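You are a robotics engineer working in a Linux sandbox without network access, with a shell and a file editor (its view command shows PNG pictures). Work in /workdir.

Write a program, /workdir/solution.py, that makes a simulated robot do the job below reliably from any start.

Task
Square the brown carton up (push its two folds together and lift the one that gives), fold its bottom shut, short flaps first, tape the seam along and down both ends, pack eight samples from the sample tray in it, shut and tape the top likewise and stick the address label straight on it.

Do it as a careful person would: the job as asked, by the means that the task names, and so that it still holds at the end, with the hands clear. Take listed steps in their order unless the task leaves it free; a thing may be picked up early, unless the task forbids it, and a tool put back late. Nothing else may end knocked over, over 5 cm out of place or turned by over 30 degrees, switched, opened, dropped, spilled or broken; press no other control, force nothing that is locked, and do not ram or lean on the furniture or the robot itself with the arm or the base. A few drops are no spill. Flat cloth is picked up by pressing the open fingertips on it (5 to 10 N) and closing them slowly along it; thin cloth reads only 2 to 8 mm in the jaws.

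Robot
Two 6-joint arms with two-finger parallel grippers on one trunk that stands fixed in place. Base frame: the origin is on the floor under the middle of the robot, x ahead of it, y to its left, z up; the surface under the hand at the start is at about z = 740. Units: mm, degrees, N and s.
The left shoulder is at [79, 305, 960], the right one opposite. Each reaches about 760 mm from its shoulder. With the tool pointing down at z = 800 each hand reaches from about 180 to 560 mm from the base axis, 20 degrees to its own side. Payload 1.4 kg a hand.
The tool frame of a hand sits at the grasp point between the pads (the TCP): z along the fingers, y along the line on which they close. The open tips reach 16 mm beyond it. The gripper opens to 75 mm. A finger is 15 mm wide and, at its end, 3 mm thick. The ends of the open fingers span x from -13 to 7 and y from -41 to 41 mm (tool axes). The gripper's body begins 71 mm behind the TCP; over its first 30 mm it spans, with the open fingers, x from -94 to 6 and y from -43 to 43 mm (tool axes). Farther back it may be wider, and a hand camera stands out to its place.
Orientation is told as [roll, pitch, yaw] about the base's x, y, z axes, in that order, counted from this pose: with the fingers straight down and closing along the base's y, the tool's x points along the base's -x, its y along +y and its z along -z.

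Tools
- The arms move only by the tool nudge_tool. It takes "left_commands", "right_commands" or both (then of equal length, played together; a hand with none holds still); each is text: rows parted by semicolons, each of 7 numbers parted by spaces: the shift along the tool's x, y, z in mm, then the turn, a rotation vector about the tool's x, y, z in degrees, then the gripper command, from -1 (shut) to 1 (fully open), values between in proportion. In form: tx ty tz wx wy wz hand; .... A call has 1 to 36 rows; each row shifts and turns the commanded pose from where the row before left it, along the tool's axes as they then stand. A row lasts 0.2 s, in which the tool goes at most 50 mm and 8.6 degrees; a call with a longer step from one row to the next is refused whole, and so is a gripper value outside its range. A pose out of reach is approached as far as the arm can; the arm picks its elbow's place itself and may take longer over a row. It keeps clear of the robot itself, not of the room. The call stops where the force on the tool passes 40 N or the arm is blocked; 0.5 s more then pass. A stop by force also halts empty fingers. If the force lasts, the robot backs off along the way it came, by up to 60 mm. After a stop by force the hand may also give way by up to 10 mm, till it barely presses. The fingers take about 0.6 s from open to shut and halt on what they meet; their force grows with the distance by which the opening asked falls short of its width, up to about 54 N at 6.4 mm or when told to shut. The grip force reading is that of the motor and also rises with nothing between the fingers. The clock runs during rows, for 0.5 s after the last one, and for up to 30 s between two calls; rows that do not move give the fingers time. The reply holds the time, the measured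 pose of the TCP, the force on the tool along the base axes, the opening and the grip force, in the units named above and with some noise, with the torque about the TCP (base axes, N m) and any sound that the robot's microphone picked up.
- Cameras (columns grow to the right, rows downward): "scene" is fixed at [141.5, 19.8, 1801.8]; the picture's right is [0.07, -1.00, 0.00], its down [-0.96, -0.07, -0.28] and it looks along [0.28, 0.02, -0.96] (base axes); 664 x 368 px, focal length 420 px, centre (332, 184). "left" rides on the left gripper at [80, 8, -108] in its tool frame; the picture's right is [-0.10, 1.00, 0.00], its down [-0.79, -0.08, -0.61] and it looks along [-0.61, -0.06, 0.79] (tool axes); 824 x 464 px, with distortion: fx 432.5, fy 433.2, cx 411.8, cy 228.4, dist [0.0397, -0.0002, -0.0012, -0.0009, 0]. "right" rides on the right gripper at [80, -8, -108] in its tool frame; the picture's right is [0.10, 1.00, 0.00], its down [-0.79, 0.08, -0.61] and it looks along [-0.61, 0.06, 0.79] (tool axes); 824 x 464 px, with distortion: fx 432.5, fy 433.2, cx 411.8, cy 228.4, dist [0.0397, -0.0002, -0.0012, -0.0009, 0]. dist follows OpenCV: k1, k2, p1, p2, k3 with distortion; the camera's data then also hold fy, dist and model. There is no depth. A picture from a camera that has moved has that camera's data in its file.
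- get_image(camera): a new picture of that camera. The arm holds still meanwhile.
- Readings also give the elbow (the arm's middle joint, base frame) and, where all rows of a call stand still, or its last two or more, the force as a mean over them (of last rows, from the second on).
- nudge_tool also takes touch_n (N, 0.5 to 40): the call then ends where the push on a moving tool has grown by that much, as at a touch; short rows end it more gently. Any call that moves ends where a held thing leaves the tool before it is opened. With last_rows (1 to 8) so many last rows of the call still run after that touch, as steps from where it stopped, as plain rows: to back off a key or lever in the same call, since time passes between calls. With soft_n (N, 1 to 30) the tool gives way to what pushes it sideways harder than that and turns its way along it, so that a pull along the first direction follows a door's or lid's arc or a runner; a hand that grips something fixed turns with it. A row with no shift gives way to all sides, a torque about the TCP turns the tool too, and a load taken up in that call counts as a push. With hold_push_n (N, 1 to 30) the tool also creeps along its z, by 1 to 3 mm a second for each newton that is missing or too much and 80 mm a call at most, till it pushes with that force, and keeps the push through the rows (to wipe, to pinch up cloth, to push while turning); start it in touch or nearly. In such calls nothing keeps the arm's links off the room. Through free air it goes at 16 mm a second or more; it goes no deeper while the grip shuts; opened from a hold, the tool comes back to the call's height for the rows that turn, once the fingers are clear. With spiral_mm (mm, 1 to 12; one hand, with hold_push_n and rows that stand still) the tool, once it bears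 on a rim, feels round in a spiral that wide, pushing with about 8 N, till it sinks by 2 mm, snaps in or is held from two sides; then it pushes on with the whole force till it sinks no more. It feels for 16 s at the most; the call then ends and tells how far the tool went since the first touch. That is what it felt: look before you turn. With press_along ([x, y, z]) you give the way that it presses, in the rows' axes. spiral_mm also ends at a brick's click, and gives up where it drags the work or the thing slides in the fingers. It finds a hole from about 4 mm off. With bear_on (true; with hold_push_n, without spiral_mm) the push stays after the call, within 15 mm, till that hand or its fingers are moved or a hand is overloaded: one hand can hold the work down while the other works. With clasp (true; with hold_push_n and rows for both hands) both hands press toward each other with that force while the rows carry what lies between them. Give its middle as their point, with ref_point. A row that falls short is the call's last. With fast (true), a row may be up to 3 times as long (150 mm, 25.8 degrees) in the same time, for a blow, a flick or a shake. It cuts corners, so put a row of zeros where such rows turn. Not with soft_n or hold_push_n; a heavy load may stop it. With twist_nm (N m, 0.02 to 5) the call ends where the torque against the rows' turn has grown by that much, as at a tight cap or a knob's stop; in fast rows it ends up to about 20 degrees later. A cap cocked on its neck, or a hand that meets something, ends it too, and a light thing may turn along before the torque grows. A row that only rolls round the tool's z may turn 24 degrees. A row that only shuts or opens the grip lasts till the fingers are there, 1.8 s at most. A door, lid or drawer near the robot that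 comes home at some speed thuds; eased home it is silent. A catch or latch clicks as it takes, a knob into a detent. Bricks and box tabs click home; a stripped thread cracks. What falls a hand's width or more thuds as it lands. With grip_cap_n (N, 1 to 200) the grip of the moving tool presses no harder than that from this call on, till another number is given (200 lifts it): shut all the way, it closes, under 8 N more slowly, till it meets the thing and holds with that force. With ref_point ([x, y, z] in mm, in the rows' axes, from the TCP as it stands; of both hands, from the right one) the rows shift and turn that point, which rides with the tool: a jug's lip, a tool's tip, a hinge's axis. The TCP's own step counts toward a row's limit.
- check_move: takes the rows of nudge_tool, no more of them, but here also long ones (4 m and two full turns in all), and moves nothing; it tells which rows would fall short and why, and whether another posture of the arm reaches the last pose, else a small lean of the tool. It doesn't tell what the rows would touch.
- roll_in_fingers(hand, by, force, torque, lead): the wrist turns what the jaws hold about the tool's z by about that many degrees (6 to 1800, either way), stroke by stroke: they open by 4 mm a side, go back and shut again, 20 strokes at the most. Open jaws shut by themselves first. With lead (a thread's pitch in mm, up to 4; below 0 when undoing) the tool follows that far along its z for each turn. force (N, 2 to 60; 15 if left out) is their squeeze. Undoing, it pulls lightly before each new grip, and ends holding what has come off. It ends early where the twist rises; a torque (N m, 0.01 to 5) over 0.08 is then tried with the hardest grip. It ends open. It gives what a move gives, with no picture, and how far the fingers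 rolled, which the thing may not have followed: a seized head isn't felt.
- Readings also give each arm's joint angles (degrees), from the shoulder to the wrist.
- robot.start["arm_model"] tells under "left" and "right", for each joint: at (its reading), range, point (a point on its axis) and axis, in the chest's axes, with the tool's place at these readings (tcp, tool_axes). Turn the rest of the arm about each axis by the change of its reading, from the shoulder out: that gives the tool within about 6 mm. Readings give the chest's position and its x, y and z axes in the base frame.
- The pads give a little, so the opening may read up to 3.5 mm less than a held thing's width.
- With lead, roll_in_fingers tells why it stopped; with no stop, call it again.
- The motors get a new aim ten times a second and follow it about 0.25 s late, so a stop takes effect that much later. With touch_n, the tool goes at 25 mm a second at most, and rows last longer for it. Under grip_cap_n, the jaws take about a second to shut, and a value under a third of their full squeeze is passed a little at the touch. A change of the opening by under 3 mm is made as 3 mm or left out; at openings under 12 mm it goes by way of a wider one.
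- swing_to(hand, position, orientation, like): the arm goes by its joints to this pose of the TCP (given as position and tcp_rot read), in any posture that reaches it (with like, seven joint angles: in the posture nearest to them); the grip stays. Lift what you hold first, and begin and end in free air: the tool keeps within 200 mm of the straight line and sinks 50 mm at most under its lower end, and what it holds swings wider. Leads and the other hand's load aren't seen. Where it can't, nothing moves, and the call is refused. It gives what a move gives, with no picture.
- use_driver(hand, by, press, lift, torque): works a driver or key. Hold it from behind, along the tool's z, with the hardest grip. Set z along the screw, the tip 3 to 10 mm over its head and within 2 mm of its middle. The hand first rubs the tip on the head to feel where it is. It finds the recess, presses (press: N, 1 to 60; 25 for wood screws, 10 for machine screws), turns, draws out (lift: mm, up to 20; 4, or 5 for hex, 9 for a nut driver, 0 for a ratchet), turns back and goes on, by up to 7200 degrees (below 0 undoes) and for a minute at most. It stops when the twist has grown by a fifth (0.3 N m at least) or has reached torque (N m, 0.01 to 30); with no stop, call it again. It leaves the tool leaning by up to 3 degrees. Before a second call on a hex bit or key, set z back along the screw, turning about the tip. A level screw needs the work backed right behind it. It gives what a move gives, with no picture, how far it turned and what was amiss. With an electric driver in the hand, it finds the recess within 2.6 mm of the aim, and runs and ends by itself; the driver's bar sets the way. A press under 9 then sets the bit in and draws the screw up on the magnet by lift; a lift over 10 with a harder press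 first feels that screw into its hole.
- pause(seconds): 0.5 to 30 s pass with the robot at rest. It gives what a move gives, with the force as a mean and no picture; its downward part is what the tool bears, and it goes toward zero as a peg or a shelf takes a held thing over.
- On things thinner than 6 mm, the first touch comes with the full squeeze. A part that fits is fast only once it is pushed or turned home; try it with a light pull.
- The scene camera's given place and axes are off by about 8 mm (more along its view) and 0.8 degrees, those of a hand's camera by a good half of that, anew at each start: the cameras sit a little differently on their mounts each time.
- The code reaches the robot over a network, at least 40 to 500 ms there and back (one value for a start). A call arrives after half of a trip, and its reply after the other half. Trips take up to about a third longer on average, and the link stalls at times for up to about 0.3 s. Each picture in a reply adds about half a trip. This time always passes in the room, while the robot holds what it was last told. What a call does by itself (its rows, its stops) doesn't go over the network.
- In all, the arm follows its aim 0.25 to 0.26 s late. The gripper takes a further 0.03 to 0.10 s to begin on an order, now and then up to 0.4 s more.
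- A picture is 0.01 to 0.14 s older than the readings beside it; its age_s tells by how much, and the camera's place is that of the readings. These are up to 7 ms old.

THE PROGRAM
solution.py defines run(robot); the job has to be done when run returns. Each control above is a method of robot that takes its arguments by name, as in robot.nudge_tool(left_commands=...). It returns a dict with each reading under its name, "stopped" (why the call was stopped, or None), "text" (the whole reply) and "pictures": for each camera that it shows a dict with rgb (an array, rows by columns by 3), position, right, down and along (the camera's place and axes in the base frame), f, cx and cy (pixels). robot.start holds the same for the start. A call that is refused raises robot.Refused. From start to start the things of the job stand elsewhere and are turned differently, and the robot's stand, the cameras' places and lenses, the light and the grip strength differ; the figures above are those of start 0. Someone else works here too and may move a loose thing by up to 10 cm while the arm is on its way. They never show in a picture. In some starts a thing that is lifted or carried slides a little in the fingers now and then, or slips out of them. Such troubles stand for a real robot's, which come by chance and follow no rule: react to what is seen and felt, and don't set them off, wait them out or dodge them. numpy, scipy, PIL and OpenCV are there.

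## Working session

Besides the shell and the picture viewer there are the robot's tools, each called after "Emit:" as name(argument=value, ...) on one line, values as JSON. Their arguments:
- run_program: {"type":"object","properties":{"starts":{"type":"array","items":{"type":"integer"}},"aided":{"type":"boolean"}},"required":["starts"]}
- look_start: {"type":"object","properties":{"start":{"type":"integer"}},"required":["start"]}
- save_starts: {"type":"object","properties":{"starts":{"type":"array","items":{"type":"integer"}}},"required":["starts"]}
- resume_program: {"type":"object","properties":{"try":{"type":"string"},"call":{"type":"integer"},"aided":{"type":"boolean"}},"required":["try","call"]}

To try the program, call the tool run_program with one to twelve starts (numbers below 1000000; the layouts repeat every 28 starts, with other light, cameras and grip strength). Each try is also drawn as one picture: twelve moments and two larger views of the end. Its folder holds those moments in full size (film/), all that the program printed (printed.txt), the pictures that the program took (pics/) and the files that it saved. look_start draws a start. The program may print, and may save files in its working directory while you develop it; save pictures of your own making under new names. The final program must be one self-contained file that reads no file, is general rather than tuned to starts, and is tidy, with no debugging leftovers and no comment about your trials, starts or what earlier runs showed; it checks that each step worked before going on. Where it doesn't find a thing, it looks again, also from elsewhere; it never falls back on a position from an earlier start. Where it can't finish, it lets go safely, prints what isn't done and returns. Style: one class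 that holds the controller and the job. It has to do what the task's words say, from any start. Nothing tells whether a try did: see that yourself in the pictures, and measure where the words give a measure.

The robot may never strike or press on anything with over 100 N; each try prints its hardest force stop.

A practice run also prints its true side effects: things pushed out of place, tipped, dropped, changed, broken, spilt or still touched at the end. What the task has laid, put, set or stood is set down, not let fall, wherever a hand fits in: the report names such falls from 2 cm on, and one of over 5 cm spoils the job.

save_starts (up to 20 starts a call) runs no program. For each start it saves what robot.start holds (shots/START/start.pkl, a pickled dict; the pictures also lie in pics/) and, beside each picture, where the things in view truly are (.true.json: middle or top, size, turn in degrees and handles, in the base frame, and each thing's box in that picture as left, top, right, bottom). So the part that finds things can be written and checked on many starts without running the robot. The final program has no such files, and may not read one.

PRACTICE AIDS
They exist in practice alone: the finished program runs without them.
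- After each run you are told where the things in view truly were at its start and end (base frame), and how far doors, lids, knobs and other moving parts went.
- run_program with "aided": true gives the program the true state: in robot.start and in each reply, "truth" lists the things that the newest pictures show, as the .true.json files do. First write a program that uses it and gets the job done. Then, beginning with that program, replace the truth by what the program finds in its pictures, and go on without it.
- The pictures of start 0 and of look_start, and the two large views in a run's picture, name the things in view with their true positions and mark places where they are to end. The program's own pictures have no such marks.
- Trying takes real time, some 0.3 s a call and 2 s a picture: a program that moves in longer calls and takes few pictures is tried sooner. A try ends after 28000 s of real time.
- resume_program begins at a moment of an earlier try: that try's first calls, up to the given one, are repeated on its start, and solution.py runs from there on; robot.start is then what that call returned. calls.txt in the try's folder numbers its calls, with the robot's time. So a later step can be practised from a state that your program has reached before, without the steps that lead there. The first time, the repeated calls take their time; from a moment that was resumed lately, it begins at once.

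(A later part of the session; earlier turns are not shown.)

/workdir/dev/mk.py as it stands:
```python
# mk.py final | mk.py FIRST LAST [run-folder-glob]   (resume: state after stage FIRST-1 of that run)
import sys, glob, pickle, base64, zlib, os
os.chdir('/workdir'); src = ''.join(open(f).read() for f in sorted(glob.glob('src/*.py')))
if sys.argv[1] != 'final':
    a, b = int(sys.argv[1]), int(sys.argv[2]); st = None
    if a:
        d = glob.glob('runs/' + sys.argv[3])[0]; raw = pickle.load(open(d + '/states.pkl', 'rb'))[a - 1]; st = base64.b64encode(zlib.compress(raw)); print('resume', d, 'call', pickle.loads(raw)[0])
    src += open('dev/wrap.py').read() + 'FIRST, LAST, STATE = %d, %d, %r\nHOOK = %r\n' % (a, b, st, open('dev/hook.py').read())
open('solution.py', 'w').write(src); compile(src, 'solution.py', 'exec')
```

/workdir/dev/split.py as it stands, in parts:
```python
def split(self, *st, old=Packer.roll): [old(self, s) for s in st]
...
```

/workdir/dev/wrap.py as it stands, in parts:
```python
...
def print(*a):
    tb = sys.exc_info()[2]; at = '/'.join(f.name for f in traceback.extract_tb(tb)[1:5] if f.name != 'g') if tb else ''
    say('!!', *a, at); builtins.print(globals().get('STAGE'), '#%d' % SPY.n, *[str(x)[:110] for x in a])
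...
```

```bash
cd /workdir && cut -c1-200 $(ls -d runs/10[89]* | tail -1)/log.txt; cp bak/solution105.py solution.py
```

```text
== 1 square_up #64 t96
#68 carton 350,46,746 hd -89.3 cor 2.0 0,0,0,0 ok 0.98/3 | T ('355,121,742', -90.0) lb:0 bb:0 fb:0 lw:2
#74 carton 463,33,746 hd -89.8 cor 2.0 0,0,0,0 ok 0.98/6 | T ('469,107,742', -90.0) rb:-0 bb:0 lb:0 fb:0
z-0.3 off0 hold 135 lag -4,13 | 130:132(1) 121:121(-1) 112:112(1) 103:102(1) 94:93(1) => 92
z+2.0 off-10 hold 135 lag -3,11 | 130:131(2) 121:120(-0) 112:111(1) 103:101(3) 94:90(2) => 90
z+2.0 off-20 hold 135 lag -1,13 | 130:131(0) 121:122(1) 112:112(2) 103:99(2) 94:91(1) => 91
z-2.0 off-20 hold 135 lag 1,17 | 130:133(1) 121:123(2) 112:114(1) 103:105(0) 94:95(2) => 92
z+4.0 off-10 hold 135 lag 1,11 | 130:130(0) 121:120(2) 112:110(3) 103:98(2) 94:88(0) => 88
z-4.0 off-10 hold 135 lag 0,17 | 130:133(1) 121:121(1) 112:112(0) 103:102(-1) 94:93(0) => 92
z+0.0 off8 hold 128 lag -2,2 | 130:120(-0) 121:109(-0) 112:99(-0) 103:92(1) 94:92(0) => 92
z+0.0 off-20 hold 135 lag -4,16 | 130:132(0) 121:125(1) 112:115(1) 103:105(2) 94:95(0) => 92
!! FAIL #155 ValueError('end') [('attempt', 1415), ('square_up', 994), ('squeeze', 983)] attempt/square_up/squeeze
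```

```bash
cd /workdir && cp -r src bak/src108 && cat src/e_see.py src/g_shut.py
```

```text
    # Seeing

    def look(self, camera):
        shot = self.robot.get_image(camera=camera)['pictures'][camera]
        lens = np.array([[shot['f'], 0, shot['cx'] - 0.5], [0, shot.get('fy', shot['f']), shot['cy'] - 0.5], [0, 0, 1]])
        rgb = np.ascontiguousarray(shot['rgb'], np.uint8)
        rgb, inside = (cv2.undistort(picture, lens, vec(*shot.get('dist', [0] * 5)))
                       for picture in (rgb, np.full(rgb.shape[:2], 255, np.uint8)))
        view = Record(camera=camera, rgb=rgb, given_lens=lens, balance=self.balance[camera], shades={})
        if camera in HANDS:
            shift, turn = self.mounts[camera]
            R = camera_axes(shot) @ turn.T
            view.q = solve(camera, shot['position'] - R @ shift, R)
        self.seat(view)
        parts = [part for hand in HANDS for part in self.arm_shape(hand)[:3 if hand == camera else None]]
        hidden = cover(view, [part for part in parts if np.mean((part - view.centre) @ view.axes[:, 2]) > 30])
        view.free = cv2.dilate(hidden | (inside < 255), np.ones((11, 11), np.uint8)) == 0
        return view

    def arm_shape(self, hand):
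        p, R = self.where(hand, NONE)
        joints = chain(hand, solve(hand, p, R))[2]
        return ([p + body @ R.T for body in hand_bodies(self.opening(hand))]
                + [np.vstack([end + block(*[(-30, 30)] * 3) for end in joints[k:k + 2]]) for k in (1, 2, 3)])

    def seat(self, view):
        """Set the true place of a view's camera from the errors found."""
        errors, (shift, turn) = self.errors[view.camera], self.mounts[view.camera]
        p, R = place(view.camera, view.q, errors) if view.camera in HANDS else (errors[6:9], rotation(errors[:3]))
        view.centre = p + (R if view.camera in HANDS else np.eye(3)) @ (shift + turn @ errors[11:14])
        view.axes = R @ turn @ rotation(errors[14:17])
        view.lens = view.given_lens * vec(1 + errors[17] / 100, 1 + errors[17] / 100, 1)

    def vantage(self, hand, target, distance, slope, around=0):
        """A goal from which the hand's camera looks down at a target, which shows above the open fingers."""
        slope = max(slope, np.degrees(np.arccos(min(1, (norm((target - BASE[hand])[:2]) - 110) / distance))))
        R = rz(outward(hand, target) - SIDE[hand] * around) @ ry(slope - 66) @ DOWN
        return pose(target, R, 0 if self.load[hand] else 75, self.mounts[hand][0] + distance * ry(-24) @ Z)

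    def survey(self):
        """Look over the table from many postures, to find the robot's own errors and the things of the job."""
        views = []
        for hand in HANDS:
            self.anchor(hand, HOME)
        for last, q in zip([HOME, *SURVEY], [*SURVEY, HOME]):
            self.play({hand: [self.posture(hand, last + t * (q - last)) for t in shares(abs(q - last).max() / 6)]
                       for hand in HANDS})
            views += [self.look(hand) for hand in HANDS]
        views.append(self.look('scene'))
        self.calibrate(views, [], (30, 15, 8, 4, 2, 1, 0.6, 0.6))
        self.balance_colours(views)
        for looks in (((75, -25), (70, 30)), ((60, 0), (80, 50)), ((55, -40), (65, 15))):
            found = self.find_things(views)
            targets = {'left': np.mean(found['sample'] or [vec(450, 350, 0)], axis=0),
                       'right': np.mean(found['label'] + found['gun'] or [vec(450, -350, 0)], axis=0)}
            for slope, around in looks:
                self.travel(**{hand: self.vantage(hand, vec(*targets[hand][:2], SAMPLE_TOP), 300, slope, around)
                               for hand in HANDS})
                views += [self.look(hand) for hand in HANDS]
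            for scales in ((4, 2, 1), (2, 1, 0.6)):
                found = self.find_things(views)
                self.calibrate(views, [(name, numbers) for name in found for numbers in found[name]], scales)
            found = self.find_things(views)
            if all(found.values()) and len(found['sample']) >= 8:
                break
        else:
            raise RuntimeError('I do not find the carton, the tape gun, the label and eight samples')
        self.things = found
        self.gun_place = gun = found['gun'][0]
        self.carton = self.seen = flat_carton(*found['carton'][0])
        self.trays = {'left': tray_under(views, np.mean(found['sample'], axis=0)),
                      'right': np.vstack([tray_under(views, gun), gun[:2] + block(range(-150, 151, 10), (-72, 72))])}

    def find_things(self, views):
        """The flat carton, the gun, the label on its feeder and the samples that are not packed yet."""
        found = {'carton': [] if self.carton else spot(views, 'carton')[:1]}
        for name in ('gun', 'label'):
            found[name] = [place for place in spot(views, name) if self.by_tray('right', place)][:1]
        caps = spot(views, 'sample', 14, 0.65 if self.trays else 0.4)
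        found['sample'] = [cap for cap in caps if self.by_tray('left', cap) and not self.packed(cap)
                           and all(norm(cap[:2] - gun[:2]) > 170 for gun in found['gun'])][:8]
        return found

    def by_tray(self, hand, place):
        return not self.trays or norm(self.trays[hand] - place[:2]).min() < 160

    def packed(self, cap):
        return self.carton and np.all(abs((cap - self.carton.middle) @ rz(self.carton.heading))[:2] < (LONG, WIDE))

    def look_around(self):
        """Find the carton and the loose things anew, from other places at each try."""
        def over_tray(hand, t):
            rim = self.trays[hand] - BASE[hand][:2]
            far = np.interp(t, (0, 1), (norm(rim).min(), norm(rim).max()))
            return self.vantage(hand, vec(*BASE[hand][:2] + far * unit(rim.mean(0)), SAMPLE_TOP), 320,
                                np.interp(far, (270, 590), (85, 54)), 20 * sin(120 * self.tries))
        wide, views = self.find_carton(), []
        for t in (0.05, 0.25, 0.45, 0.65):
            self.travel(**{hand: over_tray(hand, t) for hand in HANDS})
            views += [self.look(hand) for hand in HANDS]
        self.things = self.find_things(views)
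        self.stray = next(filter(None, map(self.find_stray, [views, [self.look('scene')], *zip(wide)])), None)

    def find_stray(self, views):
        """A sample that has fallen over or away from the tray: it shows as red that belongs to nothing else."""
        level = PLAN + (SAMPLE_TOP - 15) * Z
        reds = [point for point in level[share(views, 'red', level) > 0.3]
                if point[1] > self.trays['right'][:, 1].max() and not self.packed(point)
                and all(norm((point - cap)[:2]) > 40 for cap in self.things['sample'])]
        crowds = [np.sum(norm(reds - point) < 20) for point in reds]
        return spot_stray(views, reds[np.argmax(crowds)], self.trays['left']) if max(crowds, default=0) > 3 else None

    def thing(self, name, rank=0):
        """Where a thing lies; of several, the one of this rank by distance from the left arm."""
        found = sorted(self.things[name], key=lambda place: norm((place - BASE['left'])[:2]))
        expect(found, f'I find no {name}')
        return found[min(rank, len(found) - 1)]

    def calibrate(self, views, things, scales):
        """Find the errors of the arms and cameras at which the views agree with each other and with known shapes."""
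        rows, count = matches(views), len(CAMERAS) * len(ERROR_SIZES)

        def shapes(x):
            return [THINGS[name][1](*numbers + 10 * change)
                    for (name, numbers), change in zip(things, x[count:].reshape(-1, 3))]

        def fault(x):
            self.errors = dict(zip(CAMERAS, x[:count].reshape(len(CAMERAS), -1) * ERROR_SIZES))
            for view in views:
                self.seat(view)
            return np.concatenate([misses(views, near)] + [gaps(*pair) / 2 for pair in zip(rims, shapes(x))])
        x = np.r_[np.ravel([self.errors[camera] / ERROR_SIZES for camera in CAMERAS]), np.zeros(3 * len(things))]
        for scale in scales:
            near = rows[abs(misses(views, rows)) < 4 * scale]
            rims = [outlines(views, bodies, THINGS[name][0], int(2 + 4 * scale))
                    for (name, _), bodies in zip(things, shapes(x))]
            x = improve(fault, x, scale)
            fault(x)
        self.goal = {hand: self.posture(hand, self.sent[hand]) for hand in HANDS}

    def balance_colours(self, views):
        """Scale each camera's colours so that the carton, the brownest wide thing before the robot, looks alike."""
        points = block(range(260, 580, 10), range(-200, 200, 10), (TABLE,))
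        for camera, balance in self.balance.items():
            tints = np.vstack([
                np.column_stack([pick(plane, project(view, points)) for plane in cv2.split(view.rgb)])
                [pick(view.free, project(view, points)) == 1] for view in views if view.camera == camera])
            tints = tints[(tints[:, 0] > 90) & (tints[:, 0] < 1.55 * tints[:, 1])]
            tints /= tints[:, :1]
            brown = np.median(tints[tints[:, 2] < np.percentile(tints[:, 2], 30)], axis=0)
            balance[:] = vec(1, 0.78, 0.51) / brown

    def view_carton(self, slope=42, around=10):
        middle = np.vstack(carton_shape(self.carton)).mean(0)
        self.travel(**{hand: self.vantage(hand, middle + 30 * SIDE[hand] * Y, 380, slope, around) for hand in HANDS})
        return [self.look(camera) for camera in CAMERAS]

    def find_carton(self, **changes):
        """See whether the carton is as expected or still as last seen, and where; if neither, look from elsewhere."""
        hoped = self.carton = altered(self.carton, **changes)
        guesses = [hoped, altered(self.seen, middle=hoped.middle), altered(hoped, upper=self.seen.upper)]
        offsets = [NONE] + [rz(a) @ X * far for far in (45, 95) for a in range(0, 360, 45)]
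        views = self.view_carton(48, 35) if self.tries else []
        for slope, around in ((42, 10), (48, 25), (36, -10)):
            views, best = views + self.view_carton(slope, around), 0.55
            for turn, offset in product((0, 35, -35), offsets):
                for guess in guesses:
                    carton, agreed = fit_carton(views, guess, offset, turn)
                    if agreed > best + 0.04:
                        found, best = carton, agreed
                if best > 0.75 - abs(turn) / 350:
                    break
            if best > 0.55:
                self.carton = self.seen = found
                return views
        raise RuntimeError('the carton does not show as it should')

    # Folding the flaps

    def on_carton(self, along, across, up):
        """A point counted from the middle of the seam, at the height of the long flaps' creases."""
        return self.carton.middle + rz(self.carton.heading) @ vec(along, across, TALL + up)

    def fold_short_flaps(self, deepest):
        """Bend both short flaps well past level till their creases have set, as they will spring back."""
        def push(hand, angle):
            point = self.on_carton(SIDE[hand] * (LONG - 52 * sin(angle) + 4 * cos(angle)), 0,
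                                   52 * cos(angle) + 4 * sin(angle) - BOARD)
            lean = np.interp(angle, (110, 140, 175), (38, 25, 3))
            return pose(point, rz(self.carton.heading - 90) @ ry(-5) @ inward(hand, lean), 0, vec(-3, 0, 16))
        self.travel(**{hand: shifted(push(hand, -30), back=25) for hand in HANDS})
        self.carton = altered(self.carton, upper=self.carton.upper * (1, 0, 1, 0) + (0, 85, 0, 85))
        self.both(push, np.linspace([-30], [deepest], 20))
        self.wait(25)
        self.both(push, np.linspace([deepest], [30], 14))
        self.find_carton()
        expect(min(self.carton.upper[1::2]) > 55, 'a short flap does not stay folded')

    @contextmanager
    def pinching(self, hold):
        """Hold a long flap in the right hand for a while, then look what has become of the carton."""
        goal = on_flap(self.carton, hold, np.interp(self.carton.upper[1 + hold.side], (10, 40), (54, 37)))
        self.travel(left=self.posture('left', HOME), right=shifted(goal, back=65))
        try:
            self.move(step=12, right=goal)
            expect(1 < self.jaws('right', 0, 30) < 7, 'the fingers missed the flap')
            yield partial(self.lead, hold)
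        finally:
            self.let_go('right', 19, 60)
        self.find_carton()

    def lead(self, hold, angle=None, down=-1.5, **changes):
        """Bend the pinched flap to an angle, or slide the carton by it to another middle and heading."""
        start = self.carton
        end = self.carton = altered(start, upper=start.upper.copy(), **changes)
        if angle is not None:
            end.upper[1 + hold.side] = angle
        ways = {name: vars(end)[name] - vars(start)[name] for name in ('middle', 'heading', 'upper')}
        states = [altered(start, **{name: vars(start)[name] + t * way for name, way in ways.items()})
                  for t in shares(max(abs(ways['heading']), *abs(ways['upper'])) / 3.5)]
        self.move(step=8, right=[on_flap(state, hold, 0, down) for state in states])
        expect(self.opening('right') > 1, 'the flap slipped out of the fingers')

    def bring(self, hold, middle, heading, within=9):
        """Slide the carton by a flap to a place and heading, unless it is there."""
        for slack in within * vec(1, 1.4, 1.8, 2.5):
            if norm((middle - self.carton.middle)[:2]) < slack and abs(heading - self.carton.heading) < slack / 3:
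                return
            with self.pinching(hold) as lead:
                lead(middle=middle, heading=heading)
        raise RuntimeError('the carton does not slide into place')

    def crease(self, lead):
        """Hold a long flap bent till its crease has set, and ease it back to where it will rest."""
        lead(78, 3)
        self.wait(20)
        lead(43, 0)

    def fold_right_flap(self):
        """Fold the first long flap, while the left hand holds the short ones down out of its way."""
        def hold_down(along, up):
            return pose(self.on_carton(along, 22, up), rz(self.carton.heading) @ ry(45) @ DOWN, 0)
        if self.carton.upper[0] < 28:
            with self.pinching(RIGHT_FLAP) as lead:
                lead(0, middle=self.spot_near(440, -35), heading=70)
                self.travel(left=hold_down(0, 110))
                self.move(step=10, left=[hold_down(-52, 50), hold_down(-52, -8)])
                lead(48, 3)
                self.move(step=15, left=[hold_down(-30, 15), hold_down(20, 110)])
                self.park('left')
                lead(heading=25, down=0)
                self.crease(lead)
                lead(middle=self.spot_near(480, -35), heading=62)
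        expect(self.carton.upper[0] > 28, 'a long flap does not stay folded')

    def fold_left_flap(self):
        if self.carton.upper[2] < 28:
            self.bring(BENT_FLAP, self.spot_near(480, -35), 62, 18)
            with self.pinching(LEFT_FLAP) as lead:
                self.crease(lead)
        expect(self.carton.upper[2] > 28, 'a long flap does not stay folded')
```

```bash
cd /workdir && python3 dev/mk.py final && cp solution.py bak/solution109.py && diff bak/solution105.py solution.py; python3 - <<'E'
import random,glob
used={int(d.split('start')[1]) for d in glob.glob('/workdir/runs/*start*')}
last={int(d.split('start')[1])%28 for d in glob.glob('/workdir/runs/10[15]_*')}
r=random.SystemRandom(); rest=[k for k in range(28) if k not in last]; print(rest)
lay=[0,2,14]+r.sample(rest,7); S=[k+28*r.randrange(1000,35000) for k in lay]; assert not used&set(S); print(S,lay)
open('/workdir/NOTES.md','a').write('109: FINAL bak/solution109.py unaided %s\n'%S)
E
```

```text
969c969
<         self.move(right=[pushing('right', corner, 0, slide, 4) for corner in range(130, 60, -10)], step=6)
---
>         self.move(right=[pushing('right', corner, 0, slide, 4) for corner in range(130, 90, -9)], step=6)
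[4, 6, 7, 9, 12, 13, 21, 27]
[557620, 659374, 605318, 844521, 846419, 199596, 944691, 177664, 945538, 54369] [0, 2, 14, 13, 7, 12, 27, 4, 6, 21]
```

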